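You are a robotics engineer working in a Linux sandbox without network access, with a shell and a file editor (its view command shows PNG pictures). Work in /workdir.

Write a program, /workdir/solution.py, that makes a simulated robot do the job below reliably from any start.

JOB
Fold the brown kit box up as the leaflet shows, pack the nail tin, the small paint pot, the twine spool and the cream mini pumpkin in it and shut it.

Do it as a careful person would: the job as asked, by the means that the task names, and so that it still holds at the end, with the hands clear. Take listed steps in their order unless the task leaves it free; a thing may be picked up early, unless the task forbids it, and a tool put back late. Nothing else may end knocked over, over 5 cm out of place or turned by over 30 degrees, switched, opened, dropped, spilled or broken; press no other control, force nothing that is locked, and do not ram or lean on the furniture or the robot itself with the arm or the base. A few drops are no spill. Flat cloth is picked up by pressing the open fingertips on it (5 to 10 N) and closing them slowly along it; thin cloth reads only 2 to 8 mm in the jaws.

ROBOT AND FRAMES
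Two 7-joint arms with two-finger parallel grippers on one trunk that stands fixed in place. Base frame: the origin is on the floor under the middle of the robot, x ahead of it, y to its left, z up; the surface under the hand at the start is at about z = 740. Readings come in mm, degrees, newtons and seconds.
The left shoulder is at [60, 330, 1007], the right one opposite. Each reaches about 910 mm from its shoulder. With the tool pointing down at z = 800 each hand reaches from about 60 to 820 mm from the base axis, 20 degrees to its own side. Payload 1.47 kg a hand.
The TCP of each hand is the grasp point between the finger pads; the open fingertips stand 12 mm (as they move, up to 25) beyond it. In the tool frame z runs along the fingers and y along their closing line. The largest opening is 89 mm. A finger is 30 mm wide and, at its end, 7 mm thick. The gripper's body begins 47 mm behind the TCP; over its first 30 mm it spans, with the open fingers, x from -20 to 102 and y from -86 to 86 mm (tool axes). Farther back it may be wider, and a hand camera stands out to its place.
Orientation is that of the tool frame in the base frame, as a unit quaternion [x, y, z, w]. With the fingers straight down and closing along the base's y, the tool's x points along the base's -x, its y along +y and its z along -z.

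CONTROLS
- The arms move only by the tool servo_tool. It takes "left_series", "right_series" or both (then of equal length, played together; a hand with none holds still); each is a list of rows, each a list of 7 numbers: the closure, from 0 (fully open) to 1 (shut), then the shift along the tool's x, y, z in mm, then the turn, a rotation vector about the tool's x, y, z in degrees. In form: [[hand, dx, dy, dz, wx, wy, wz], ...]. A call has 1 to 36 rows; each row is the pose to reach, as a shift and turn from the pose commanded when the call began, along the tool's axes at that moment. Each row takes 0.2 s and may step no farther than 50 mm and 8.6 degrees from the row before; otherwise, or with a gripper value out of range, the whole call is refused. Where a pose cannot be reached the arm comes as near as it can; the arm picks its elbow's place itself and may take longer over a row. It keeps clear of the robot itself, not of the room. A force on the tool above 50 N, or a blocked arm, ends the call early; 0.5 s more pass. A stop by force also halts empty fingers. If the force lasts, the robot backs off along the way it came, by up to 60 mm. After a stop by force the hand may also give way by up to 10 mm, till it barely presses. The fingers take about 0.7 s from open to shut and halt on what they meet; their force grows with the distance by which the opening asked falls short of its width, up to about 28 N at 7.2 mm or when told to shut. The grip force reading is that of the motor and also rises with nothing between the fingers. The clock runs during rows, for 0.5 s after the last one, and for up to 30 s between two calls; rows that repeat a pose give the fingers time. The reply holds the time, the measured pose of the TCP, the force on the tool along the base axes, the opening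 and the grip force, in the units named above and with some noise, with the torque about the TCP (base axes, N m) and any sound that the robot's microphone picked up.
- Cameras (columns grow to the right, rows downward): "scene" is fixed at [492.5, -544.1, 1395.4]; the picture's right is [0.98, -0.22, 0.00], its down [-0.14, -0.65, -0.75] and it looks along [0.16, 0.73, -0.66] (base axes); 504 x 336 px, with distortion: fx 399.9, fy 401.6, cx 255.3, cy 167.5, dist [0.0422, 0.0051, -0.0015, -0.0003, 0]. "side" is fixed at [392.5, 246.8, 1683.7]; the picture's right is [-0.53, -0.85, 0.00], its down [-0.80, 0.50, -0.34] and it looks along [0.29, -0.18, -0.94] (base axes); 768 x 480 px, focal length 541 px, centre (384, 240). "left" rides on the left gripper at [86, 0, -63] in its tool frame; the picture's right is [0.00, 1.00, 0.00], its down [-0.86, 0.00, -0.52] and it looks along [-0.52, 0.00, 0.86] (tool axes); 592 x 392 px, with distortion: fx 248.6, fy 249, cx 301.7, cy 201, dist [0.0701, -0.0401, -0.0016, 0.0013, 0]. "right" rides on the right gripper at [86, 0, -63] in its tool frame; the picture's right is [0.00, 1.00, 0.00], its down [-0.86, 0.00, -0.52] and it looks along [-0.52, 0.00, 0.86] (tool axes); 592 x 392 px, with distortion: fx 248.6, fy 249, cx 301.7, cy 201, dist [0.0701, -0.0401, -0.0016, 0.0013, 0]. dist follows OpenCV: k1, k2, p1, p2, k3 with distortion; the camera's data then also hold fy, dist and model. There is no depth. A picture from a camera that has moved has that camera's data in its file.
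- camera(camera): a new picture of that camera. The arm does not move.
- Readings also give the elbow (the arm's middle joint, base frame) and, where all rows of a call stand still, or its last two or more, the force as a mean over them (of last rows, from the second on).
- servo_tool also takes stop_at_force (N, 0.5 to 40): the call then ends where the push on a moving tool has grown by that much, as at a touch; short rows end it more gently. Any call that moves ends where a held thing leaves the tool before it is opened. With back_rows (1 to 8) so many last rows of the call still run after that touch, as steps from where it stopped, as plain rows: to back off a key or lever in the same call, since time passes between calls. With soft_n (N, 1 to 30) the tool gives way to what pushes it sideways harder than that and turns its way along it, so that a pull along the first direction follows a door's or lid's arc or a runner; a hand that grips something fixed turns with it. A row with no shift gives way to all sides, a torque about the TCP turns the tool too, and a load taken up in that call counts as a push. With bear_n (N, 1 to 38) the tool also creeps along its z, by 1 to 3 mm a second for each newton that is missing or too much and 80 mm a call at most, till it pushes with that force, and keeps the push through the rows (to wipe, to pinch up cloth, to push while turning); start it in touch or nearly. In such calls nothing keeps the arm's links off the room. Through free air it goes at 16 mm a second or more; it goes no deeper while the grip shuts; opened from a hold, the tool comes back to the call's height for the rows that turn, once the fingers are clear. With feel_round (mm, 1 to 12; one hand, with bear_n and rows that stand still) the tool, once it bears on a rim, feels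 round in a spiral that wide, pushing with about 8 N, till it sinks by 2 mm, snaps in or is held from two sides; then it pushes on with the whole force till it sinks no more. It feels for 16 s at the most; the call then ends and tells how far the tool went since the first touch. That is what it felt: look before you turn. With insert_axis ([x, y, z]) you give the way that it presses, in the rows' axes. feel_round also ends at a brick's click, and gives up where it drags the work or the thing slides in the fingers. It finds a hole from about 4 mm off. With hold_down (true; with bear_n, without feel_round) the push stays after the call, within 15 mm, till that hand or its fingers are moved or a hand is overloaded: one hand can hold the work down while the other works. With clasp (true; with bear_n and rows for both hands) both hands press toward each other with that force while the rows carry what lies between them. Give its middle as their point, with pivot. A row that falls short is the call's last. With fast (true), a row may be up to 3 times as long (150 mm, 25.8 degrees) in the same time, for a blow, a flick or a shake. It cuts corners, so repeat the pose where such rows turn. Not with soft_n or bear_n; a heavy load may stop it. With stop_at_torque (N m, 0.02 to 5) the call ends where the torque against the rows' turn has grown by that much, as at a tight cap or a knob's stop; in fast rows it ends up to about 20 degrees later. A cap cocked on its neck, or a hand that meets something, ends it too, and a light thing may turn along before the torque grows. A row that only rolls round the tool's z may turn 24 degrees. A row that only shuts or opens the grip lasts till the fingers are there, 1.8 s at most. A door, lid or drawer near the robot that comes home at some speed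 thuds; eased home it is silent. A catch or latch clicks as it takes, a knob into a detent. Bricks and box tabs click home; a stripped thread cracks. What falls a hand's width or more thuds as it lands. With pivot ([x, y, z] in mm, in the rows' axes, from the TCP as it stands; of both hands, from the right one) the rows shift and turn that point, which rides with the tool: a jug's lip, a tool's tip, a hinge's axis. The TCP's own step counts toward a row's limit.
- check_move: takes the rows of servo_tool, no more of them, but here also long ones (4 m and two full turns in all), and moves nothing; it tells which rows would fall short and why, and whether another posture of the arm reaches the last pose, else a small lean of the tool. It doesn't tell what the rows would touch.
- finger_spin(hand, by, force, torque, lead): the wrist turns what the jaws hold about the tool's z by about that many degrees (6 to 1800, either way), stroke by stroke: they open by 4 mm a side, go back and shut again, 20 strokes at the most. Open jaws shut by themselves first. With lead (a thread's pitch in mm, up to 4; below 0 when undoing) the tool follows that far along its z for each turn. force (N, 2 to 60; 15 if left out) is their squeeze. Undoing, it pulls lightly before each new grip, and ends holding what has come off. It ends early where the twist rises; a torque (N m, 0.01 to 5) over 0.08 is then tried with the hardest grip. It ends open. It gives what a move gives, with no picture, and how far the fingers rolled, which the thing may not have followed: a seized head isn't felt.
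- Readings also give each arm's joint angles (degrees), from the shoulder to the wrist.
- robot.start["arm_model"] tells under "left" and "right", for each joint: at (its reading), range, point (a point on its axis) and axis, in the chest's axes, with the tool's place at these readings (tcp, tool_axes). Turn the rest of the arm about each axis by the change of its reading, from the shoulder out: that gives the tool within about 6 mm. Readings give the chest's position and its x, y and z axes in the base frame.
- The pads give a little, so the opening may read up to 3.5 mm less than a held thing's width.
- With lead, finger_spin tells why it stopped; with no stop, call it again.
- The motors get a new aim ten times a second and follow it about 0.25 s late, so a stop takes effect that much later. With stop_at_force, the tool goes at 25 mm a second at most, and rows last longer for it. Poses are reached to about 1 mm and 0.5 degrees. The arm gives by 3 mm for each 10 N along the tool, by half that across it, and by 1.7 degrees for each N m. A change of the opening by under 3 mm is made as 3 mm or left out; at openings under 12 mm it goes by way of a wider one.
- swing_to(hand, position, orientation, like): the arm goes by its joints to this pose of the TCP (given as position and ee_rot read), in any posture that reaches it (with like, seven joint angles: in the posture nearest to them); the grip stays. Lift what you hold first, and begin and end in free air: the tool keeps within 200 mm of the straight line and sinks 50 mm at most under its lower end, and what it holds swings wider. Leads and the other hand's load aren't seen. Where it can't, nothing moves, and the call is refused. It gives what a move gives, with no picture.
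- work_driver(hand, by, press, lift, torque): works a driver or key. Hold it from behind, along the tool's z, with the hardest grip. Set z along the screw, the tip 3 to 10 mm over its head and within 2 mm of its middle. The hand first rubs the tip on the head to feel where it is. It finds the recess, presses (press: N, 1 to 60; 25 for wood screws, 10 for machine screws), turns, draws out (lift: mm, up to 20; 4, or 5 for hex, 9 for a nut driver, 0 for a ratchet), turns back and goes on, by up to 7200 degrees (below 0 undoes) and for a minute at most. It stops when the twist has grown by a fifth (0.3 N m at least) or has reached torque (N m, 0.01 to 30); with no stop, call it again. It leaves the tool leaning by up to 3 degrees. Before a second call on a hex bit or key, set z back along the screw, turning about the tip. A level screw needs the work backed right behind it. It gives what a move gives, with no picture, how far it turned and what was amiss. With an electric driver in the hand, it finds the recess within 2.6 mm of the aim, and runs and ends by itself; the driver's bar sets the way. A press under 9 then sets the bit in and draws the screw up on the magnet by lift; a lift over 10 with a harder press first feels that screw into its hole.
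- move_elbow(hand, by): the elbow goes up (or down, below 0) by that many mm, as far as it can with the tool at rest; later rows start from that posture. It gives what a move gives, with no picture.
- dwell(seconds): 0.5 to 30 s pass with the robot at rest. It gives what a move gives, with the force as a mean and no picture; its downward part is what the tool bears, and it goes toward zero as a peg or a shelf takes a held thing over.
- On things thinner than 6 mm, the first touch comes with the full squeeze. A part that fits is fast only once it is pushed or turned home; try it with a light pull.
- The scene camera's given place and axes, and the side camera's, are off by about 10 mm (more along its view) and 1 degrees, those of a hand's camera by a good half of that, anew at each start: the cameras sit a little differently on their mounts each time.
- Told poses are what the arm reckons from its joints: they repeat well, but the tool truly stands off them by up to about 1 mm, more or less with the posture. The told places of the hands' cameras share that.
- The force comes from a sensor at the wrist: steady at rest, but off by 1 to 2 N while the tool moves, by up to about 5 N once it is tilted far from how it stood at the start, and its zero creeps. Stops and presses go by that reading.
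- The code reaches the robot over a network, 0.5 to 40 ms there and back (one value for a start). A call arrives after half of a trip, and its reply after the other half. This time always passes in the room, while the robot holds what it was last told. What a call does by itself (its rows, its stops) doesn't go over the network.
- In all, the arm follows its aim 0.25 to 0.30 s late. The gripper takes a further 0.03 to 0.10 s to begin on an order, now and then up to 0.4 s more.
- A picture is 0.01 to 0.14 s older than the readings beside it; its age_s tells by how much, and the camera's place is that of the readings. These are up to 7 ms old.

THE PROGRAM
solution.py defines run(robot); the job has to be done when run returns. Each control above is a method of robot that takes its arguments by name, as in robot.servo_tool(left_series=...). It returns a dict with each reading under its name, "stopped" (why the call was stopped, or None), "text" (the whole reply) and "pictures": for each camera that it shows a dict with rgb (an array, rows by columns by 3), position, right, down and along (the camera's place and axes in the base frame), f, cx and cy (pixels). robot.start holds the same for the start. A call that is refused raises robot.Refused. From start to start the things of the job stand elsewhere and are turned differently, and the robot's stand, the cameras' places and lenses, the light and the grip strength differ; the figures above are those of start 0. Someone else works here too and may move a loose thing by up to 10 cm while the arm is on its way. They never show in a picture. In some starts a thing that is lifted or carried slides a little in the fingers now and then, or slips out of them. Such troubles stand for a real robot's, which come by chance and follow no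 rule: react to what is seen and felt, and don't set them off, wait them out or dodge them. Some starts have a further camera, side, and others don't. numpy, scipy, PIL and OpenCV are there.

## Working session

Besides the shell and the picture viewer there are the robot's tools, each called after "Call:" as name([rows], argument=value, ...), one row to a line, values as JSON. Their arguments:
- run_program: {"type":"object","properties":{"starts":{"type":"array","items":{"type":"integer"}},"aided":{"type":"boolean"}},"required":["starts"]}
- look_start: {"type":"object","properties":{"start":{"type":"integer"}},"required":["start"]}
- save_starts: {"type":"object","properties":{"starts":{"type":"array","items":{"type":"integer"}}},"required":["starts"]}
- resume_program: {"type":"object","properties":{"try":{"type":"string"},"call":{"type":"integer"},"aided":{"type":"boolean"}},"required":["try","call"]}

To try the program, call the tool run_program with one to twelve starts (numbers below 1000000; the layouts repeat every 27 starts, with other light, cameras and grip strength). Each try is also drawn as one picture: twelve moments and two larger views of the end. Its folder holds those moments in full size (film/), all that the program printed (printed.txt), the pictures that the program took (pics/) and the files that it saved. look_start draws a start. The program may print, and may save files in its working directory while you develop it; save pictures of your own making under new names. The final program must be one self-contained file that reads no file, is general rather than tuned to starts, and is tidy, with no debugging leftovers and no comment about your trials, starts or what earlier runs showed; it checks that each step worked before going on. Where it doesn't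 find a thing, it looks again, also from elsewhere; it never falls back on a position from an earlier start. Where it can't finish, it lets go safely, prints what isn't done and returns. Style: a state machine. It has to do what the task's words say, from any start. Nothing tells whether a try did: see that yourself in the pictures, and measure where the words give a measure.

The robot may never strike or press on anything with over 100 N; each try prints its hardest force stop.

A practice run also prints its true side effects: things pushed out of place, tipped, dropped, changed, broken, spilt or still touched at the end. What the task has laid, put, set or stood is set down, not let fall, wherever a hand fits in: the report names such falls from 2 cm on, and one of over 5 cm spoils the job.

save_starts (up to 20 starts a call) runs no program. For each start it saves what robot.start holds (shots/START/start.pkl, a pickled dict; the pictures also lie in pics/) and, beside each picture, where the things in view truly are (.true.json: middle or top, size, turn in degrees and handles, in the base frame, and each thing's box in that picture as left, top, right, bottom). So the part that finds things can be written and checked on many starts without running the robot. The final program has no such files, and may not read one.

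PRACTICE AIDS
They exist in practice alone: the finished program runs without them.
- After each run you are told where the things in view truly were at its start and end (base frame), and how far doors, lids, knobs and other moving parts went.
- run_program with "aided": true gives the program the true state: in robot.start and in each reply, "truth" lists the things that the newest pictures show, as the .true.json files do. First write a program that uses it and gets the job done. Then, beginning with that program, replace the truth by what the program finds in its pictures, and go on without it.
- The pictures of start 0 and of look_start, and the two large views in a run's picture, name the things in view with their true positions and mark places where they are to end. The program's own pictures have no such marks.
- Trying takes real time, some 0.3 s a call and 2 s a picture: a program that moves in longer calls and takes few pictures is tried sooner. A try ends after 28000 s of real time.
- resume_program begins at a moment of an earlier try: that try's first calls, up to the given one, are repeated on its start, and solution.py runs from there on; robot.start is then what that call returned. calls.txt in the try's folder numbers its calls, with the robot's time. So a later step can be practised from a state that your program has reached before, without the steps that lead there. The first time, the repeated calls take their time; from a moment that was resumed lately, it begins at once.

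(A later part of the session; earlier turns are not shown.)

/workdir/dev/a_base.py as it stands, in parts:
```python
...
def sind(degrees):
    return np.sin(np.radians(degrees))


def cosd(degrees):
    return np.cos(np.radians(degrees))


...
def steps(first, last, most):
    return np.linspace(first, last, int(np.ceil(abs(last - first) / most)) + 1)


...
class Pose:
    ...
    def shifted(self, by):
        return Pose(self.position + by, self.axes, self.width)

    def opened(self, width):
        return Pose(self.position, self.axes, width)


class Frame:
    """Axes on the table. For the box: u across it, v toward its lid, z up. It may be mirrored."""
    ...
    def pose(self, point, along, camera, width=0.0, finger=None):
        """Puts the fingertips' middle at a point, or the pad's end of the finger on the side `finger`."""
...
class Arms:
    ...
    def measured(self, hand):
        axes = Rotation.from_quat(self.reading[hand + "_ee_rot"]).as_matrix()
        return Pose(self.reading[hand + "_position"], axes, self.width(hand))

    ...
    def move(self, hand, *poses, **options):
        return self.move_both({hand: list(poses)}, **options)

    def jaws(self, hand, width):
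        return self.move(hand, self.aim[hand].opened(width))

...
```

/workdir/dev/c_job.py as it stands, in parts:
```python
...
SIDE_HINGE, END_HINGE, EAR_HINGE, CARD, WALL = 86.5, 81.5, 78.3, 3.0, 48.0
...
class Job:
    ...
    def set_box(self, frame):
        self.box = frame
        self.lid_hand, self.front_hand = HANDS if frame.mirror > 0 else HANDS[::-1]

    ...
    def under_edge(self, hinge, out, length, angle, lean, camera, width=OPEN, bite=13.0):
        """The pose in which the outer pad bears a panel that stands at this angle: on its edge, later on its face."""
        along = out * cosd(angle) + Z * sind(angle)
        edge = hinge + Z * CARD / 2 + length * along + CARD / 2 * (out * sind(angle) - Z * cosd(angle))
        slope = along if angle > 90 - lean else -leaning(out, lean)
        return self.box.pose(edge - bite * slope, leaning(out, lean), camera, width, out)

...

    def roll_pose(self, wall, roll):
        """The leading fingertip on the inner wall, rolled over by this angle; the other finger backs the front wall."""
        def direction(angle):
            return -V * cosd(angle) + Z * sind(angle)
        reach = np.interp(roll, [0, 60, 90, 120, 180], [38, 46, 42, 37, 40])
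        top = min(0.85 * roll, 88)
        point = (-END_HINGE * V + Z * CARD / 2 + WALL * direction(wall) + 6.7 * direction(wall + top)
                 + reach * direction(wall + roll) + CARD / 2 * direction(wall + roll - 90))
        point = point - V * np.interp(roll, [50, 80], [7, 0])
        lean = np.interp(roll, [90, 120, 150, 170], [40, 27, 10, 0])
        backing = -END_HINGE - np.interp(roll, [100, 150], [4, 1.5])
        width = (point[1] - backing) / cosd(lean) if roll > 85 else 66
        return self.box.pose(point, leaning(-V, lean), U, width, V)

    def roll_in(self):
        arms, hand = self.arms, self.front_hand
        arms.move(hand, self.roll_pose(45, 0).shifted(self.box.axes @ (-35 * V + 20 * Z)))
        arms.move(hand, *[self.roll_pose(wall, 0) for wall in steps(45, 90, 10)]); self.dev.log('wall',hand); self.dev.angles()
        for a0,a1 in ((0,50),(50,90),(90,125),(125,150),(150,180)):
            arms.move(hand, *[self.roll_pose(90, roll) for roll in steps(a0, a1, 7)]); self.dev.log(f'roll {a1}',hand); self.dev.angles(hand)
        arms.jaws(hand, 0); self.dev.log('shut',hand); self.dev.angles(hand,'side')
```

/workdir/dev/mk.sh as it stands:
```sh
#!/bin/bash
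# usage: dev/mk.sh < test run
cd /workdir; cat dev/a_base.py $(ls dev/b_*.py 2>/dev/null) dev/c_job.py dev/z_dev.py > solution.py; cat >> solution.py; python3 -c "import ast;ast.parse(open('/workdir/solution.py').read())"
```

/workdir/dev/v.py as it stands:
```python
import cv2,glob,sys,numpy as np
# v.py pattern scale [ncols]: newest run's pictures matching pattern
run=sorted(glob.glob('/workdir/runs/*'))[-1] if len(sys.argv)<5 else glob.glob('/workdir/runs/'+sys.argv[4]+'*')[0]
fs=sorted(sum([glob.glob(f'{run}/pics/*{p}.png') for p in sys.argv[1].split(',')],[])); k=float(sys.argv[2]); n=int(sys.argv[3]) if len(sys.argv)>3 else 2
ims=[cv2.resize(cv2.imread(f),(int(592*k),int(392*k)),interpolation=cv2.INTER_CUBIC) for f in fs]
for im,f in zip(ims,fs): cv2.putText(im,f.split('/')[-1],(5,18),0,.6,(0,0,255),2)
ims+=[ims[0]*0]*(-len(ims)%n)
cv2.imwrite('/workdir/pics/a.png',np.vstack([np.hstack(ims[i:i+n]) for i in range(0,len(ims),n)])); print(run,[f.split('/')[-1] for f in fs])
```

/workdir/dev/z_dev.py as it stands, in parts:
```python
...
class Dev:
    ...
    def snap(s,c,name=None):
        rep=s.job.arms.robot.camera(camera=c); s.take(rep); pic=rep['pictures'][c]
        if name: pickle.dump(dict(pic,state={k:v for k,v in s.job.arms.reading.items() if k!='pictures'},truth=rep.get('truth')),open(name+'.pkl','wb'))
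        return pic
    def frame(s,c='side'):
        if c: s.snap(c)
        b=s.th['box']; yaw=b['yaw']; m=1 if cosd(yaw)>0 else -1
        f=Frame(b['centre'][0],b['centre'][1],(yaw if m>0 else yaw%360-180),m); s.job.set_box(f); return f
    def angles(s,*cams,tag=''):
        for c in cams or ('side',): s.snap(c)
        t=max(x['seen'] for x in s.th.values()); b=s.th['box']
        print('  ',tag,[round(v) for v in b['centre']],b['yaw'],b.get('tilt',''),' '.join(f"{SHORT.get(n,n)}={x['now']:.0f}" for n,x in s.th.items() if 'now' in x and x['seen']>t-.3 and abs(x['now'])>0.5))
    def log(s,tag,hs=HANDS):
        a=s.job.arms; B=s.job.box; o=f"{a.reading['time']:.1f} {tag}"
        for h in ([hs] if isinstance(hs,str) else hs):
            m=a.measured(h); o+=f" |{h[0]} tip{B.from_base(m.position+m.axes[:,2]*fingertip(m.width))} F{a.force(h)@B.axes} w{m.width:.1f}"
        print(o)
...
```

Call:
resume_program(try="025_start15", call=141, aided=true)

```text
start 15: the program ran to its end; ended at 234 s after 17 calls; force stops 0; side effects: kit box front is still touched; kit box inner is still touched; kit box right back ear is still touched; kit box left back ear is still touched; picture: runs/027_start15/film.png
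truly, at the start (base frame, mm): brown kit box middle [544.0, 51.0, 741.0], turned 169.0 degrees; nail tin middle [733.0, 9.0, 753.0], turned -32.0 degrees; brown kit box inside top [544.0, 50.0, 743.0], turned 169.0 degrees; small paint pot middle [772.0, 210.0, 757.0], turned -19.0 degrees; twine spool middle [787.0, 92.0, 757.0], turned 103.0 degrees; cream mini pumpkin middle [818.0, -106.0, 758.0], turned 15.0 degrees; brown kit box right front ear middle [455.0, 177.0, 741.0], turned to -0.0 degrees (shut 90.0, open 0.0); brown kit box right lid wing middle [407.0, -136.0, 741.0], turned to 0.0 degrees (shut 90.0, open 0.0); brown kit box inner wall middle [574.0, 209.0, 741.0], turned to 0.0 degrees (shut 90.0, open 0.0); brown kit box lid middle [506.0, -151.0, 741.0], turned to 0.0 degrees (shut 90.0, open 0.0); brown kit box wall top middle [569.0, 182.0, 741.0], turned to -0.0 degrees (shut 90.0, open 0.0); brown kit box front wall middle [564.0, 155.0, 741.0], turned to -0.0 degrees (shut 90.0, open 0.0); brown kit box right back ear middle [416.0, -32.0, 741.0], turned to 0.0 degrees (shut 90.0, open 0.0); brown kit box back wall middle [525.0, -53.0, 741.0], turned to -0.0 degrees (shut 90.0, open 0.0); brown kit box lid flap middle [488.0, -246.0, 741.0], turned to 0.0 degrees (shut 90.0, open 0.0); brown kit box right side middle [435.0, 72.0, 741.0], turned to 0.0 degrees (shut 90.0, open 0.0)
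truly, at the end (base frame, mm): brown kit box middle [443.0, 62.0, 741.0], turned -180.0 degrees; nail tin middle [733.0, 9.0, 753.0], turned -32.0 degrees; brown kit box inside top [443.0, 60.0, 743.0], turned -180.0 degrees; small paint pot middle [772.0, 210.0, 757.0], turned -19.0 degrees; twine spool middle [787.0, 92.0, 757.0], turned 103.0 degrees; cream mini pumpkin middle [818.0, -106.0, 758.0], turned 15.0 degrees; brown kit box inner wall middle [443.0, 137.0, 768.0], turned to 110.6 degrees (shut 90.0, open 0.0); brown kit box front wall middle [443.0, 144.0, 766.0], turned to 90.0 degrees (shut 90.0, open 0.0); brown kit box wall top middle [443.0, 140.0, 791.0], turned to 69.4 degrees (shut 90.0, open 0.0); brown kit box back wall middle [444.0, -44.0, 741.0], turned to 0.0 degrees (shut 90.0, open 0.0); brown kit box left front ear middle [499.0, 141.0, 765.0], turned to 89.6 degrees (shut 90.0, open 0.0); brown kit box left back ear middle [503.0, -20.0, 765.0], turned to 81.8 degrees (shut 90.0, open 0.0); brown kit box right back ear middle [384.0, -21.0, 765.0], turned to 80.2 degrees (shut 90.0, open 0.0); brown kit box right side middle [357.0, 62.0, 766.0], turned to 91.8 degrees (shut 90.0, open 0.0); brown kit box left side middle [529.0, 62.0, 766.0], turned to 91.8 degrees (shut 90.0, open 0.0); brown kit box lid middle [444.0, -144.0, 741.0], turned to -0.0 degrees (shut 90.0, open 0.0)
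truly, parts that move: brown kit box right front ear turns from 90 (shut) to 0 (open) degrees: -0 at the start, -0 to 90 on the way, 89.6 at the end; brown kit box right lid wing turns from 90 (shut) to 0 (open) degrees: 0 at the start, 0 to 0 on the way, 0 at the end; brown kit box inner wall turns from 90 (shut) to 0 (open) degrees: 0 at the start, 0 to 110.6 on the way, 110.6 at the end; brown kit box lid turns from 90 (shut) to 0 (open) degrees: 0 at the start, 0 to 0 on the way, -0 at the end; brown kit box wall top turns from 90 (shut) to 0 (open) degrees: -0 at the start, -0 to 71.7 on the way, 69.4 at the end; brown kit box front wall turns from 90 (shut) to 0 (open) degrees: -0 at the start, -0 to 90.5 on the way, 90 at the end; brown kit box right back ear turns from 90 (shut) to 0 (open) degrees: 0 at the start, 0 to 80.2 on the way, 80.2 at the end; brown kit box back wall turns from 90 (shut) to 0 (open) degrees: -0 at the start, -0 to 0.7 on the way, 0 at the end
219.3 x |l tip[ -43.1 -170.1  106.3] F[-0.8 -0.3  0.4] w40.0 |r tip[ 1.6 83.1 35.3] F[ 0.4 -0.1  8.5] w64.3
222.8 wall |l tip[  -0.8 -115.5   73.1] F[-0.7 -1.6  0.4] w66.6
    [443, 62, 743] -180.0 1 back=1 beL=82 beR=80 inner=4 top=5 sL=92 sR=92 front=82 feR=89 feL=89
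225.2 roll 50 |l tip[ -0.4 -77.   65. ] F[ 0.  -2.6  2.9] w67.2
    [443, 62, 741] -180.0 0 beL=82 beR=80 inner=13 top=24 sL=92 sR=92 front=90 feR=90 feL=90
227.2 roll 90 |l tip[ -0.5 -58.6  32.7] F[-1.4 -2.2  4.3] w67.2
    [443, 62, 741] -180.0 0 beL=82 beR=80 inner=22 top=68 sL=92 sR=92 front=90 feR=90 feL=90
229.0 roll 125 |l tip[ -0.7 -62.2  22.6] F[-0.4  0.4  4.7] w45.4
    [443, 62, 741] -180.0 0 beL=82 beR=80 inner=52 top=71 sL=92 sR=92 front=90 feR=90 feL=90
231.1 roll 150 |l tip[ -0.7 -67.4  15.8] F[-1.  -1.   4.1] w28.2
    [443, 62, 741] -180.0 0 beL=82 beR=80 inner=79 top=72 sL=92 sR=92 front=90 feR=90 feL=90
232.9 roll 180 |l tip[ -0.9 -74.7  12.9] F[-1.2  2.6  6.2] w13.1
    [443, 62, 741] -180.0 0 beL=82 beR=80 inner=104 top=70 sL=92 sR=92 front=89 feR=90 feL=90
233.9 shut |l tip[ -1.  -76.3  12.5] F[-3.2  0.3  7.3] w9.3
    [443, 62, 741] -180.0 0 beL=82 beR=80 inner=111 top=69 sL=92 sR=92 front=90 feR=90 feL=90
```

```bash
cd /workdir; tail -4 runs/027_start15/calls.txt; python3 dev/v.py left 1 3 027_start15 ; dev/mk.sh <<'EOF'
def run(robot):
    j=Job(robot); d=Dev(j); d.frame(); a=j.arms; d.log('x'); print(a.reading['text'])
    j.set_box(Frame(442,65,1.0,-1))
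    h=j.front_hand
    a.aim[j.lid_hand]=j.box.pose(87 * V + 30 * Z, -Z, V, 64).shifted([-2,0,0])
    a.aim[h]=j.roll_pose(90,180).opened(0)
    for i in range(2):
        a.move(h,a.aim[h].shifted(-3*Z),pace=2); d.log('down',h); d.angles()
    a.jaws(h,18); d.log('open',h); d.angles()
    a.jaws(h,30); d.log('open',h); d.angles(h)
EOF
```

```text
155 232.9 s camera
156 233.9 s servo_tool
157 233.9 s camera
158 233.9 s camera
/workdir/runs/027_start15 ['180_left.png', '182_left.png', '185_left.png', '187_left.png', '189_left.png', '191_left.png']
```

View /workdir/pics/a.png

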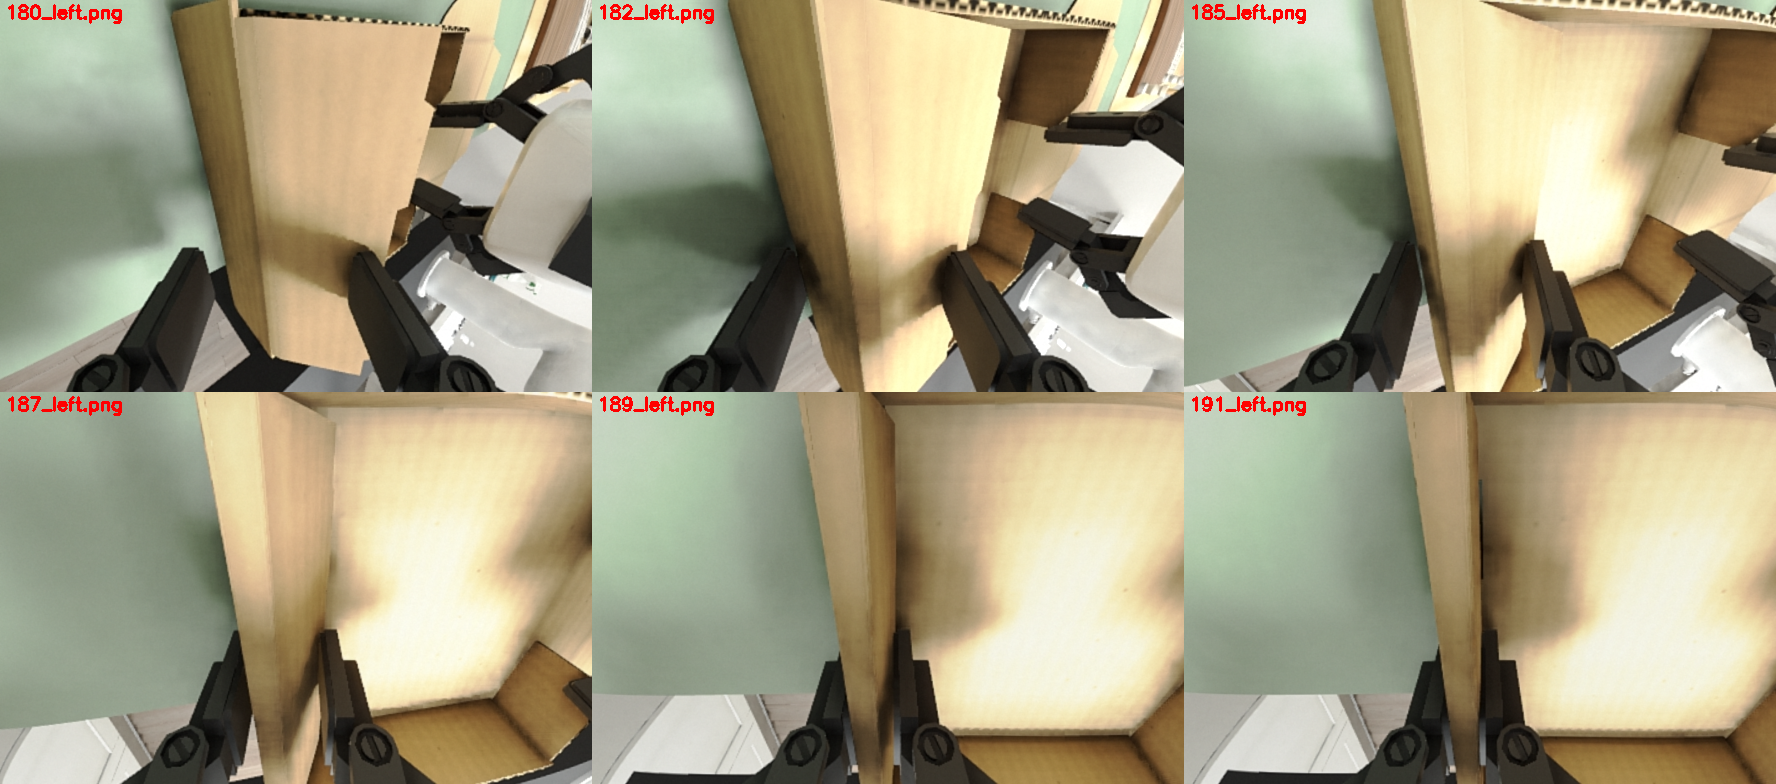

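Call:
resume_program(try="027_start15", call=156, aided=true)

```text
start 15: the program ran to its end; ended at 238 s after 9 calls; force stops 0; side effects: kit box inner is still touched; kit box right back ear is still touched; kit box left back ear is still touched; picture: runs/028_start15/film.png
truly, at the start (base frame, mm): brown kit box middle [544.0, 51.0, 741.0], turned 169.0 degrees; nail tin middle [733.0, 9.0, 753.0], turned -32.0 degrees; brown kit box inside top [544.0, 50.0, 743.0], turned 169.0 degrees; small paint pot middle [772.0, 210.0, 757.0], turned -19.0 degrees; twine spool middle [787.0, 92.0, 757.0], turned 103.0 degrees; cream mini pumpkin middle [818.0, -106.0, 758.0], turned 15.0 degrees; brown kit box right front ear middle [455.0, 177.0, 741.0], turned to -0.0 degrees (shut 90.0, open 0.0); brown kit box right lid wing middle [407.0, -136.0, 741.0], turned to 0.0 degrees (shut 90.0, open 0.0); brown kit box inner wall middle [574.0, 209.0, 741.0], turned to 0.0 degrees (shut 90.0, open 0.0); brown kit box lid middle [506.0, -151.0, 741.0], turned to 0.0 degrees (shut 90.0, open 0.0); brown kit box wall top middle [569.0, 182.0, 741.0], turned to -0.0 degrees (shut 90.0, open 0.0); brown kit box front wall middle [564.0, 155.0, 741.0], turned to -0.0 degrees (shut 90.0, open 0.0); brown kit box right back ear middle [416.0, -32.0, 741.0], turned to 0.0 degrees (shut 90.0, open 0.0); brown kit box back wall middle [525.0, -53.0, 741.0], turned to -0.0 degrees (shut 90.0, open 0.0); brown kit box lid flap middle [488.0, -246.0, 741.0], turned to 0.0 degrees (shut 90.0, open 0.0); brown kit box right side middle [435.0, 72.0, 741.0], turned to 0.0 degrees (shut 90.0, open 0.0)
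truly, at the end (base frame, mm): brown kit box middle [443.0, 62.0, 741.0], turned -180.0 degrees; nail tin middle [733.0, 9.0, 753.0], turned -32.0 degrees; brown kit box inside top [443.0, 60.0, 743.0], turned -180.0 degrees; small paint pot middle [772.0, 210.0, 757.0], turned -19.0 degrees; twine spool middle [787.0, 92.0, 757.0], turned 103.0 degrees; cream mini pumpkin middle [818.0, -106.0, 758.0], turned 15.0 degrees; brown kit box inner wall middle [443.0, 132.0, 770.0], turned to 99.2 degrees (shut 90.0, open 0.0); brown kit box front wall middle [443.0, 144.0, 766.0], turned to 88.6 degrees (shut 90.0, open 0.0); brown kit box wall top middle [443.0, 142.0, 791.0], turned to 64.5 degrees (shut 90.0, open 0.0); brown kit box back wall middle [444.0, -44.0, 741.0], turned to 0.0 degrees (shut 90.0, open 0.0); brown kit box left front ear middle [499.0, 141.0, 765.0], turned to 89.6 degrees (shut 90.0, open 0.0); brown kit box left back ear middle [503.0, -20.0, 765.0], turned to 81.7 degrees (shut 90.0, open 0.0); brown kit box right back ear middle [384.0, -21.0, 765.0], turned to 80.1 degrees (shut 90.0, open 0.0); brown kit box right side middle [357.0, 62.0, 766.0], turned to 91.8 degrees (shut 90.0, open 0.0); brown kit box left side middle [529.0, 63.0, 766.0], turned to 91.8 degrees (shut 90.0, open 0.0); brown kit box lid middle [444.0, -144.0, 741.0], turned to -0.0 degrees (shut 90.0, open 0.0)
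truly, parts that move: brown kit box right front ear turns from 90 (shut) to 0 (open) degrees: -0 at the start, -0 to 90 on the way, 89.6 at the end; brown kit box right lid wing turns from 90 (shut) to 0 (open) degrees: 0 at the start, 0 to 0 on the way, 0 at the end; brown kit box inner wall turns from 90 (shut) to 0 (open) degrees: 0 at the start, 0 to 110.6 on the way, 99.2 at the end; brown kit box lid turns from 90 (shut) to 0 (open) degrees: 0 at the start, 0 to 0 on the way, -0 at the end; brown kit box wall top turns from 90 (shut) to 0 (open) degrees: -0 at the start, -0 to 71.7 on the way, 64.5 at the end; brown kit box front wall turns from 90 (shut) to 0 (open) degrees: -0 at the start, -0 to 90.5 on the way, 88.6 at the end; brown kit box right back ear turns from 90 (shut) to 0 (open) degrees: 0 at the start, 0 to 80.2 on the way, 80.1 at the end; brown kit box back wall turns from 90 (shut) to 0 (open) degrees: -0 at the start, -0 to 0.7 on the way, 0 at the end
233.9 x |l tip[ -3.3 -79.4  12.7] F[-3.2  0.4  7.3] w9.3 |r tip[ 1.2 80.4 33.9] F[0.2 0.1 6.7] w64.6
time: 233.9
left_position: [439.7, 141.3, 777.6]
left_ee_rot: [1.0, 0.005, 0.001, -0.001]
left_force: [-3.2, -0.4, 7.3]
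left_mean force: [-2.13, -0.94, 6.62]
left_ft_torque: [-0.11, -0.09, -0.03]
left_gripper_width: 9.3
left_gripper_force: 15.3
left_joint angles: [41.3, 12.1, -14.4, 138.6, 5.8, 29.7, 22.8]
left_elbow: [152.0, 266.0, 1283.1]
right_position: [444.0, -18.4, 793.8]
right_ee_rot: [0.712, -0.702, 0.003, -0.004]
right_force: [0.2, -0.1, 6.7]
right_mean force: [0.17, -0.08, 6.78]
right_ft_torque: [0.01, -0.03, 0.0]
right_gripper_width: 64.6
right_gripper_force: 1.6
right_joint angles: [44.3, 19.7, -5.3, 123.1, 2.6, 36.9, 126.4]
right_elbow: [168.9, -230.2, 1264.9]
left joints allow a turn about the tool's z of: [210.0, -190.0]
chest position: [-0.4, -0.1, 1007.2]
chest axes: [[1.0, 0.0, 0.0003], [0.0, 1.0, 0.0], [-0.0003, 0.0, 1.0]]
234.9 down |l tip[ -0.9 -76.4  12.7] F[-5.  -0.7 12.3] w9.3
    [443, 62, 741] -180.0 0 inner=111 front=90 top=69 feR=90 feL=90 beL=82 beR=80 sR=92 sL=92
235.9 down |l tip[ -0.8 -76.3  12.6] F[-7.3 -1.9 18.7] w9.3
    [443, 62, 741] -180.0 0 inner=111 front=90 top=69 feR=90 feL=90 beL=82 beR=80 sR=92 sL=92
237.3 open |l tip[ -0.5 -75.1  12.5] F[-1.5  2.2  1.1] w17.9
    [443, 62, 741] -180.0 0 inner=104 front=89 top=67 feR=90 feL=90 beL=82 beR=80 sR=92 sL=92
238.3 open |l tip[ -0.2 -75.8  12.4] F[-0.   0.9  1.2] w30.1
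    [443, 62, 741] -180.0 0 inner=99 front=89 top=64 feR=90 feL=90 beL=82 beR=80 sR=92 sL=92
```

```bash
cd /workdir; dev/mk.sh <<'EOF'
def run(robot):
    j=Job(robot); d=Dev(j); d.frame(); a=j.arms
    j.set_box(Frame(443,62,0.0,-1))
    h=j.front_hand; l=j.lid_hand
    a.aim[h]=a.measured(h).opened(0)
    a.move(l,a.aim[l].shifted(10*Z)); a.aim[l]=a.measured(l)
    a.move(l,a.aim[l].shifted(50*Z)); d.log('LH up'); d.angles(h,'side')
    a.jaws(h,16); d.log('open'); d.angles(h)
    a.jaws(h,12); d.log('12'); d.angles(h)
    a.jaws(h,0); d.log('shut'); d.angles(h)
    a.jaws(h,12); d.log('12'); d.angles(h)
    d.snap('scene')
EOF
```

```text
(no output)
```

Call:
resume_program(try="027_start15", call=156, aided=true)

```text
start 15: the program ran to its end; ended at 242 s after 14 calls; force stops 0; side effects: kit box front is still touched; kit box inner is still touched; picture: runs/029_start15/film.png
truly, at the start (base frame, mm): brown kit box middle [544.0, 51.0, 741.0], turned 169.0 degrees; nail tin middle [733.0, 9.0, 753.0], turned -32.0 degrees; brown kit box inside top [544.0, 50.0, 743.0], turned 169.0 degrees; small paint pot middle [772.0, 210.0, 757.0], turned -19.0 degrees; twine spool middle [787.0, 92.0, 757.0], turned 103.0 degrees; cream mini pumpkin middle [818.0, -106.0, 758.0], turned 15.0 degrees; brown kit box right front ear middle [455.0, 177.0, 741.0], turned to -0.0 degrees (shut 90.0, open 0.0); brown kit box right lid wing middle [407.0, -136.0, 741.0], turned to 0.0 degrees (shut 90.0, open 0.0); brown kit box inner wall middle [574.0, 209.0, 741.0], turned to 0.0 degrees (shut 90.0, open 0.0); brown kit box lid middle [506.0, -151.0, 741.0], turned to 0.0 degrees (shut 90.0, open 0.0); brown kit box wall top middle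 [569.0, 182.0, 741.0], turned to -0.0 degrees (shut 90.0, open 0.0); brown kit box front wall middle [564.0, 155.0, 741.0], turned to -0.0 degrees (shut 90.0, open 0.0); brown kit box right back ear middle [416.0, -32.0, 741.0], turned to 0.0 degrees (shut 90.0, open 0.0); brown kit box back wall middle [525.0, -53.0, 741.0], turned to -0.0 degrees (shut 90.0, open 0.0); brown kit box lid flap middle [488.0, -246.0, 741.0], turned to 0.0 degrees (shut 90.0, open 0.0); brown kit box right side middle [435.0, 72.0, 741.0], turned to 0.0 degrees (shut 90.0, open 0.0)
truly, at the end (base frame, mm): brown kit box middle [444.0, 65.0, 742.0], turned -179.0 degrees; nail tin middle [733.0, 9.0, 753.0], turned -32.0 degrees; brown kit box inside top [444.0, 63.0, 743.0], turned -179.0 degrees; small paint pot middle [772.0, 210.0, 757.0], turned -19.0 degrees; twine spool middle [787.0, 92.0, 757.0], turned 103.0 degrees; cream mini pumpkin middle [818.0, -106.0, 758.0], turned 15.0 degrees; brown kit box inner wall middle [443.0, 138.0, 769.0], turned to 110.1 degrees (shut 90.0, open 0.0); brown kit box front wall middle [443.0, 146.0, 766.0], turned to 89.7 degrees (shut 90.0, open 0.0); brown kit box wall top middle [443.0, 143.0, 791.0], turned to 63.3 degrees (shut 90.0, open 0.0); brown kit box left front ear middle [501.0, 144.0, 767.0], turned to 89.7 degrees (shut 90.0, open 0.0); brown kit box right back ear middle [384.0, -21.0, 766.0], turned to 76.0 degrees (shut 90.0, open 0.0); brown kit box left back ear middle [506.0, -19.0, 766.0], turned to 76.9 degrees (shut 90.0, open 0.0); brown kit box back wall middle [445.0, -41.0, 742.0], turned to -0.0 degrees (shut 90.0, open 0.0); brown kit box right side middle [357.0, 64.0, 766.0], turned to 87.8 degrees (shut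 90.0, open 0.0); brown kit box left side middle [531.0, 66.0, 766.0], turned to 87.8 degrees (shut 90.0, open 0.0); brown kit box lid middle [446.0, -142.0, 742.0], turned to -0.0 degrees (shut 90.0, open 0.0)
truly, parts that move: brown kit box right front ear turns from 90 (shut) to 0 (open) degrees: -0 at the start, -0 to -0 on the way, -0 at the end; brown kit box right lid wing turns from 90 (shut) to 0 (open) degrees: 0 at the start, 0 to 0 on the way, 0 at the end; brown kit box inner wall turns from 90 (shut) to 0 (open) degrees: 0 at the start, 0 to 113.3 on the way, 110.1 at the end; brown kit box lid turns from 90 (shut) to 0 (open) degrees: 0 at the start, 0 to 0 on the way, -0 at the end; brown kit box wall top turns from 90 (shut) to 0 (open) degrees: -0 at the start, -0 to 69.4 on the way, 63.3 at the end; brown kit box front wall turns from 90 (shut) to 0 (open) degrees: -0 at the start, -0 to 90.2 on the way, 89.7 at the end; brown kit box right back ear turns from 90 (shut) to 0 (open) degrees: 0 at the start, 0 to 80.2 on the way, 76 at the end; brown kit box back wall turns from 90 (shut) to 0 (open) degrees: -0 at the start, -0 to -0 on the way, -0 at the end
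236.5 LH up |l tip[ -3.2 -79.4  12.7] F[-3.1  0.5  7.4] w9.3 |r tip[-0.  82.  90.1] F[ 0.   0.3 -0.2] w65.6
    [443, 62, 741] -180.0 0 inner=111 front=90 top=69 feL=90 beL=77 beR=76 sR=92 sL=92
238.7 open |l tip[ -2.3 -79.4  12.3] F[-0.6  0.7  2.3] w16.0 |r tip[ 0.1 81.2 89.7] F[-0.1  0.  -0.3] w65.6
    [444, 65, 742] -180.0 0 inner=105 front=89 top=65 feL=90 beL=77 beR=76 sR=88 sL=88
239.7 12 |l tip[ -3.1 -79.8  11.9] F[-0.8 -0.7  1. ] w12.5 |r tip[ 0.1 81.2 89.7] F[-0.2  0.2 -0.3] w65.6
    [443, 64, 742] -179.0 0 inner=109 front=90 top=66 feL=90 beL=77 beR=76 sR=88 sL=88
240.7 shut |l tip[ -2.8 -79.6  11.9] F[-0.5  0.2  0.1] w9.3 |r tip[ 0.1 81.2 89.7] F[-0.2  0.2 -0.4] w65.6
    [444, 63, 742] -179.0 0 inner=113 front=90 top=67 feL=90 beL=77 beR=76 sR=88 sL=88
242.0 12 |l tip[ -2.6 -79.6  11.8] F[-0.5  0.2  0.5] w13.4 |r tip[ 0.1 81.2 89.7] F[-0.1  0.2 -0.4] w65.6
    [444, 65, 742] -179.0 0 inner=110 front=90 top=63 feL=90 beL=77 beR=76 sR=88 sL=88
```

```bash
cd /workdir; python3 - <<'EOF'
s=open('dev/c_job.py').read()
s=s.replace("reach = np.interp(roll, [0, 60, 90, 120, 180], [38, 46, 42, 37, 40])","reach = np.interp(roll, [0, 60, 80, 112, 125, 170, 180], [38, 46, 42, 15, 16, 39, 41])")
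s=s.replace("lean = np.interp(roll, [90, 120, 150, 170], [40, 27, 10, 0])","lean = np.interp(roll, [125, 170], [40, 0])")
s=s.replace("for a0,a1 in ((0,50),(50,90),(90,125),(125,150),(150,180)):","for a0,a1 in ((0,80),(80,112),(112,125),(125,145),(145,165),(165,180)):")
s=s.replace("for roll in steps(a0, a1, 7)]); self.dev.log(f'roll {a1}',hand); self.dev.angles(hand)","for roll in steps(a0, a1, 5)]); self.dev.log(f'roll {a1}',hand); self.dev.angles(hand)")
s=s.replace("if roll > 85 else 66","if roll > 82 else 66")
open('dev/c_job.py','w').write(s)
EOF
dev/mk.sh <<'EOF'
def run(robot):
    j=Job(robot); d=Dev(j); d.frame(); a=j.arms; d.log('x')
    j.set_box(Frame(443,62,0.0,-1))
    a.aim[j.lid_hand]=j.box.pose(87 * V + 30 * Z, -Z, V, 64).shifted([-2,0,0])
    j.roll_in()
    a.jaws(j.front_hand,30); d.log('open'); d.angles(j.front_hand)
EOF
```

```text
(no output)
```

Call:
resume_program(try="025_start15", call=141, aided=true)

```text
start 15: the program ran to its end; ended at 238 s after 21 calls; force stops 1, the hardest at 69 N; side effects: kit box right back ear is still touched; kit box left back ear is still touched; kit box inner is still touched; picture: runs/030_start15/film.png
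truly, at the start (base frame, mm): brown kit box middle [544.0, 51.0, 741.0], turned 169.0 degrees; nail tin middle [733.0, 9.0, 753.0], turned -32.0 degrees; brown kit box inside top [544.0, 50.0, 743.0], turned 169.0 degrees; small paint pot middle [772.0, 210.0, 757.0], turned -19.0 degrees; twine spool middle [787.0, 92.0, 757.0], turned 103.0 degrees; cream mini pumpkin middle [818.0, -106.0, 758.0], turned 15.0 degrees; brown kit box right front ear middle [455.0, 177.0, 741.0], turned to -0.0 degrees (shut 90.0, open 0.0); brown kit box right lid wing middle [407.0, -136.0, 741.0], turned to 0.0 degrees (shut 90.0, open 0.0); brown kit box inner wall middle [574.0, 209.0, 741.0], turned to 0.0 degrees (shut 90.0, open 0.0); brown kit box lid middle [506.0, -151.0, 741.0], turned to 0.0 degrees (shut 90.0, open 0.0); brown kit box wall top middle [569.0, 182.0, 741.0], turned to -0.0 degrees (shut 90.0, open 0.0); brown kit box front wall middle [564.0, 155.0, 741.0], turned to -0.0 degrees (shut 90.0, open 0.0); brown kit box right back ear middle [416.0, -32.0, 741.0], turned to 0.0 degrees (shut 90.0, open 0.0); brown kit box back wall middle [525.0, -53.0, 741.0], turned to -0.0 degrees (shut 90.0, open 0.0); brown kit box lid flap middle [488.0, -246.0, 741.0], turned to 0.0 degrees (shut 90.0, open 0.0); brown kit box right side middle [435.0, 72.0, 741.0], turned to 0.0 degrees (shut 90.0, open 0.0)
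truly, at the end (base frame, mm): brown kit box middle [443.0, 45.0, 742.0], turned 180.0 degrees; nail tin middle [733.0, 9.0, 753.0], turned -32.0 degrees; brown kit box inside top [443.0, 43.0, 743.0], turned 180.0 degrees; small paint pot middle [772.0, 210.0, 757.0], turned -19.0 degrees; twine spool middle [787.0, 92.0, 757.0], turned 103.0 degrees; cream mini pumpkin middle [818.0, -106.0, 758.0], turned 15.0 degrees; brown kit box wall top middle [444.0, 139.0, 792.0], turned to 2.3 degrees (shut 90.0, open 0.0); brown kit box inner wall middle [444.0, 144.0, 819.0], turned to 1.8 degrees (shut 90.0, open 0.0); brown kit box front wall middle [444.0, 133.0, 765.0], turned to 75.5 degrees (shut 90.0, open 0.0); brown kit box right front ear middle [388.0, 124.0, 765.0], turned to 89.4 degrees (shut 90.0, open 0.0); brown kit box left back ear middle [502.0, -31.0, 765.0], turned to 96.0 degrees (shut 90.0, open 0.0); brown kit box left front ear middle [501.0, 123.0, 765.0], turned to 89.2 degrees (shut 90.0, open 0.0); brown kit box back wall middle [443.0, -61.0, 741.0], turned to 0.2 degrees (shut 90.0, open 0.0); brown kit box right back ear middle [384.0, -31.0, 765.0], turned to 93.6 degrees (shut 90.0, open 0.0); brown kit box left side middle [529.0, 44.0, 766.0], turned to 91.4 degrees (shut 90.0, open 0.0); brown kit box right side middle [358.0, 46.0, 766.0], turned to 91.9 degrees (shut 90.0, open 0.0)
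truly, parts that move: brown kit box right front ear turns from 90 (shut) to 0 (open) degrees: -0 at the start, -0 to 89.5 on the way, 89.4 at the end; brown kit box right lid wing turns from 90 (shut) to 0 (open) degrees: 0 at the start, 0 to 0 on the way, 0 at the end; brown kit box inner wall turns from 90 (shut) to 0 (open) degrees: 0 at the start, -0.3 to 13.9 on the way, 1.8 at the end; brown kit box lid turns from 90 (shut) to 0 (open) degrees: 0 at the start, 0 to 0 on the way, -0 at the end; brown kit box wall top turns from 90 (shut) to 0 (open) degrees: -0 at the start, -0 to 13.8 on the way, 2.3 at the end; brown kit box front wall turns from 90 (shut) to 0 (open) degrees: -0 at the start, -0 to 83.7 on the way, 75.5 at the end; brown kit box right back ear turns from 90 (shut) to 0 (open) degrees: 0 at the start, 0 to 93.6 on the way, 93.6 at the end; brown kit box back wall turns from 90 (shut) to 0 (open) degrees: -0 at the start, -0 to 0.6 on the way, 0.2 at the end
219.3 x |l tip[ -43.1 -170.1  106.3] F[-0.8 -0.3  0.4] w40.0 |r tip[ 1.6 83.1 35.3] F[ 0.4 -0.1  8.5] w64.3
222.8 wall |l tip[   0.6 -116.4   76.1] F[ 1.  -2.2  4.5] w68.5
    [443, 60, 741] -180.0 0 beL=83 beR=82 inner=6 top=6 sL=92 sR=92 front=68 feR=89 feL=89
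226.8 roll 80 |l tip[  0.3 -61.7  47.7] F[-5.9 -6.1 19.2] w66.6
    [443, 60, 741] 180.0 0 beL=84 beR=82 inner=1 top=1 sL=92 sR=92 front=77 feR=89 feL=89
229.0 roll 112 |l tip[ -0.  -72.6  36.2] F[ 1.2 -1.9  2.8] w31.7
    [443, 51, 741] 180.0 0 beL=92 beR=90 sL=92 sR=92 front=63 feR=89 feL=89
230.5 roll 125 |l tip[  0.1 -73.8  34.8] F[-1.4 -4.5  8.5] w31.7
    [443, 50, 741] -180.0 0 beL=92 beR=90 sL=92 sR=92 front=62 feR=89 feL=89
232.7 roll 145 |l tip[  0.5 -72.3  30.1] F[-2.6 -6.  14.1] w25.9
    [443, 50, 741] 180.0 0 beL=93 beR=90 inner=10 top=10 sL=92 sR=92 front=64 feR=89 feL=89
234.2 roll 165 |l tip[  0.8 -74.2  27.3] F[-9.  -7.7 28.9] w20.5
    [443, 50, 741] 180.0 0 beL=93 beR=90 inner=14 top=14 sL=92 sR=92 front=72 feR=89 feL=89
235.6 roll 180 |l tip[  1.3 -77.7  27.6] F[-14.1 -10.1  42.8] w12.5
    [444, 50, 741] 180.0 0 beL=93 beR=90 inner=11 top=13 sL=92 sR=92 front=74 feR=89 feL=89
236.4 !! stopped in row 1 (left hand): the force on the tool passed its limit at 69 N (the readings are from after the stop); the commanded pose is now the measured one stops so far: 1, the hardest at 69 N / stopped in row 1 (left hand): the force on the tool passed its limit at 69 N (the readings are from after the stop); the commanded pose is now the measured one |l tip[  2.1 -69.4  30.9] F[-0.5 -1.5  3.4] w8.3
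236.4 shut |l tip[  2.1 -69.4  30.9] F[-0.5 -1.5  3.4] w8.3
    [444, 46, 741] 179.0 0 beL=95 beR=93 top=1 sL=91 sR=92 front=84 feR=89 feL=89
238.4 !! None stops so far: 1, the hardest at 69 N |l tip[  1.3 -70.4  30.9] F[-0.8 -0.9 -0.1] w30.4
238.4 open |l tip[  1.3 -70.4  30.9] F[-0.8 -0.9 -0.1] w30.4 |r tip[ 1.8 81.3 34.1] F[-0.3  0.6  2.8] w64.0
    [443, 45, 742] 180.0 0 beL=96 beR=94 inner=2 top=2 sL=91 sR=92 front=76 feR=89 feL=89
```

```bash
cd /workdir; python3 - <<'EOF'
s=open('dev/c_job.py').read()
s=s.replace("""        arms.move(hand, self.roll_pose(45, 0).shifted(self.box.axes @ (-35 * V + 20 * Z)))
        arms.move(hand, *[self.roll_pose(wall, 0) for wall in steps(45, 90, 10)]); self.dev.log('wall',hand); self.dev.angles()
""","""        arms.move(hand, self.behind_wall(22).shifted(self.box.axes @ (-45 * V + 55 * Z)), self.behind_wall(22))
        arms.move(hand, *[self.behind_wall(wall) for wall in steps(22, 80, 10)], self.roll_pose(90, 0)); self.dev.log('wall',hand); self.dev.angles()
""")
s=s.replace("""    def roll_pose(self""","""    def behind_wall(self, angle, across=0.0):
        \"\"\"The pose in which the back of the shut fingers bears the front wall at this angle.\"\"\"
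        pose = self.under_edge(-END_HINGE * V + across * U, -V, 102, angle, 40, U, 0, 15)
        return pose.shifted(self.box.axes @ (-7 * (V * cosd(40) + Z * sind(40))))

    def roll_pose(self""")
open('dev/c_job.py','w').write(s)
EOF
dev/mk.sh <<'EOF'
def run(robot):
    j=Job(robot); d=Dev(j); d.frame(); a=j.arms; d.log('x')
    j.set_box(Frame(443,63,0.0,-1))
    a.aim[j.lid_hand]=j.box.pose(87 * V + 30 * Z, -Z, V, 64).shifted([-2,0,0])
    j.roll_in()
    a.jaws(j.front_hand,30); d.log('open'); d.angles(j.front_hand)
EOF
```

```text
(no output)
```

Call:
resume_program(try="025_start15", call=141, aided=true)

```text
start 15: the program ran to its end; ended at 239 s after 21 calls; force stops 0; side effects: kit box roll is still touched; kit box inner is still touched; picture: runs/031_start15/film.png
truly, at the start (base frame, mm): brown kit box middle [544.0, 51.0, 741.0], turned 169.0 degrees; nail tin middle [733.0, 9.0, 753.0], turned -32.0 degrees; brown kit box inside top [544.0, 50.0, 743.0], turned 169.0 degrees; small paint pot middle [772.0, 210.0, 757.0], turned -19.0 degrees; twine spool middle [787.0, 92.0, 757.0], turned 103.0 degrees; cream mini pumpkin middle [818.0, -106.0, 758.0], turned 15.0 degrees; brown kit box right front ear middle [455.0, 177.0, 741.0], turned to -0.0 degrees (shut 90.0, open 0.0); brown kit box right lid wing middle [407.0, -136.0, 741.0], turned to 0.0 degrees (shut 90.0, open 0.0); brown kit box inner wall middle [574.0, 209.0, 741.0], turned to 0.0 degrees (shut 90.0, open 0.0); brown kit box lid middle [506.0, -151.0, 741.0], turned to 0.0 degrees (shut 90.0, open 0.0); brown kit box wall top middle [569.0, 182.0, 741.0], turned to -0.0 degrees (shut 90.0, open 0.0); brown kit box front wall middle [564.0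, 155.0, 741.0], turned to -0.0 degrees (shut 90.0, open 0.0); brown kit box right back ear middle [416.0, -32.0, 741.0], turned to 0.0 degrees (shut 90.0, open 0.0); brown kit box back wall middle [525.0, -53.0, 741.0], turned to -0.0 degrees (shut 90.0, open 0.0); brown kit box lid flap middle [488.0, -246.0, 741.0], turned to 0.0 degrees (shut 90.0, open 0.0); brown kit box right side middle [435.0, 72.0, 741.0], turned to 0.0 degrees (shut 90.0, open 0.0)
truly, at the end (base frame, mm): brown kit box middle [440.0, -9.0, 742.0], turned 179.0 degrees; nail tin middle [733.0, 9.0, 753.0], turned -32.0 degrees; brown kit box inside top [440.0, -10.0, 743.0], turned 179.0 degrees; small paint pot middle [772.0, 210.0, 757.0], turned -19.0 degrees; twine spool middle [787.0, 92.0, 757.0], turned 103.0 degrees; cream mini pumpkin middle [818.0, -106.0, 758.0], turned 15.0 degrees; brown kit box inner wall middle [442.0, 142.0, 767.0], turned to 43.9 degrees (shut 90.0, open 0.0); brown kit box wall top middle [442.0, 124.0, 747.0], turned to 2.9 degrees (shut 90.0, open 0.0); brown kit box front wall middle [441.0, 97.0, 744.0], turned to 6.3 degrees (shut 90.0, open 0.0); brown kit box left front ear middle [505.0, 76.0, 771.0], turned to 76.2 degrees (shut 90.0, open 0.0); brown kit box right front ear middle [377.0, 77.0, 771.0], turned to 76.9 degrees (shut 90.0, open 0.0); brown kit box left side middle [532.0, -9.0, 765.0], turned to 78.4 degrees (shut 90.0, open 0.0); brown kit box left back ear middle [505.0, -94.0, 771.0], turned to 76.8 degrees (shut 90.0, open 0.0); brown kit box right side middle [348.0, -8.0, 765.0], turned to 77.0 degrees (shut 90.0, open 0.0); brown kit box right back ear middle [373.0, -93.0, 771.0], turned to 75.9 degrees (shut 90.0, open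 0.0); brown kit box back wall middle [439.0, -114.0, 742.0], turned to -0.4 degrees (shut 90.0, open 0.0)
truly, parts that move: brown kit box right front ear turns from 90 (shut) to 0 (open) degrees: -0 at the start, -0 to 88.4 on the way, 76.9 at the end; brown kit box right lid wing turns from 90 (shut) to 0 (open) degrees: 0 at the start, 0 to 0 on the way, 0 at the end; brown kit box inner wall turns from 90 (shut) to 0 (open) degrees: 0 at the start, 0 to 69.8 on the way, 43.9 at the end; brown kit box lid turns from 90 (shut) to 0 (open) degrees: 0 at the start, 0 to 0 on the way, -0 at the end; brown kit box wall top turns from 90 (shut) to 0 (open) degrees: -0 at the start, -0 to 13.8 on the way, 2.9 at the end; brown kit box front wall turns from 90 (shut) to 0 (open) degrees: -0 at the start, -0 to 82.4 on the way, 6.3 at the end; brown kit box right back ear turns from 90 (shut) to 0 (open) degrees: 0 at the start, 0 to 77.6 on the way, 75.9 at the end; brown kit box back wall turns from 90 (shut) to 0 (open) degrees: -0 at the start, -0.4 to 5.7 on the way, -0.4 at the end
219.3 x |l tip[ -43.1 -170.1  106.3] F[-0.8 -0.3  0.4] w40.0 |r tip[ 1.6 83.1 35.3] F[ 0.4 -0.1  8.5] w64.3
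224.2 wall |l tip[  -0.4 -115.6   72.8] F[-1.  -1.1  0.3] w65.6
    [442, 65, 750] -179.0 6 back=6 beL=79 beR=76 inner=2 top=3 sL=91 sR=79 front=82 feR=88 feL=89
228.2 roll 80 |l tip[ -0.2 -59.6  39.4] F[-0.8 -0.1  0.6] w65.6
    [442, -10, 741] -180.0 0 beL=77 beR=76 inner=1 top=1 sL=79 sR=77 front=46 feR=77 feL=77
230.3 roll 112 |l tip[ -0.3 -72.8  34.8] F[-0.5  0.1  0.5] w32.0
    [442, -8, 742] 180.0 0 beL=77 beR=76 inner=1 top=1 sL=78 sR=77 front=40 feR=77 feL=76
231.7 roll 125 |l tip[  0.  -72.5  32.6] F[-0.6 -0.1  0.2] w32.0
    [442, -8, 741] 180.0 0 beL=77 beR=76 inner=1 top=1 sL=78 sR=77 front=38 feR=77 feL=76
233.9 roll 145 |l tip[ -0.2 -71.2  24.6] F[-0.9 -1.   2.2] w26.9
    [441, -8, 742] 179.0 0 beL=77 beR=76 inner=2 top=2 sL=78 sR=77 front=30 feR=77 feL=76
236.0 roll 165 |l tip[  0.8 -73.4  16.3] F[-1.2 -0.7  4.4] w20.8
    [441, -8, 742] 179.0 0 beL=77 beR=76 inner=32 top=14 sL=78 sR=77 front=14 feR=77 feL=76
237.4 roll 180 |l tip[  0.2 -77.   11.1] F[-0.2  1.1  3.6] w10.2
    [441, -1, 742] 179.0 0 beL=77 beR=76 inner=58 top=13 sL=78 sR=77 front=7 feR=77 feL=76
238.4 shut |l tip[  0.3 -77.1  11.2] F[-0.7  0.5  3.4] w2.9
    [441, 4, 742] 179.0 0 beL=77 beR=76 inner=70 top=12 sL=78 sR=77 front=8 feR=77 feL=76
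239.4 open |l tip[ -0.8 -78.7   9.2] F[-0.6 -1.   1.8] w30.1 |r tip[-0.2 82.5 29.4] F[-0.1  0.  -0.4] w62.7
    [440, -9, 742] 179.0 0 beL=77 beR=76 inner=44 top=3 sL=78 sR=77 front=6 feR=77 feL=76
```

```bash
cd /workdir; tail -5 runs/023_start15/calls.txt; tail -8 runs/023_start15/printed.txt; dev/mk.sh <<'EOF'
def run(robot):
    j=Job(robot); d=Dev(j); d.frame(); a=j.arms; d.log('x'); d.angles()
    j.roll_in()
    a.jaws(j.front_hand,30); d.log('open'); d.angles(j.front_hand)
EOF
```

```text
141 219.3 s camera
142 221.1 s servo_tool
143 221.1 s camera
144 221.9 s servo_tool
145 221.9 s camera
217.2 roll 125 |l tip[  2.4 -64.5  40.3] F[ 0.4 -2.9  8.1] w42.9
    [443, 68, 741] -179.0 0 feL=116 beL=77 sL=79 front=94 beR=76 top=59 sR=79 inner=11 feR=116
219.3 roll 150 |l tip[  2.8 -69.6  30.8] F[-3.6 -7.9 18.8] w32.3
    [443, 68, 741] -179.0 0 feL=123 beL=77 sL=75 front=96 beR=76 top=57 sR=78 inner=9 feR=132
221.1 roll 180 |l tip[  4.1 -72.5  22.2] F[-3.1  0.  22.9] w33.9
    [443, 68, 741] -179.0 0 feL=127 beL=77 sL=82 front=93 beR=76 top=69 sR=82 inner=12 feR=127
221.9 shut |l tip[  4.1 -73.1  21.1] F[-2.7 -0.8 21.8] w33.9
    [443, 68, 741] -179.0 0 feL=126 beL=77 sL=82 front=92 beR=76 top=71 sR=82 inner=12 feR=126
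```

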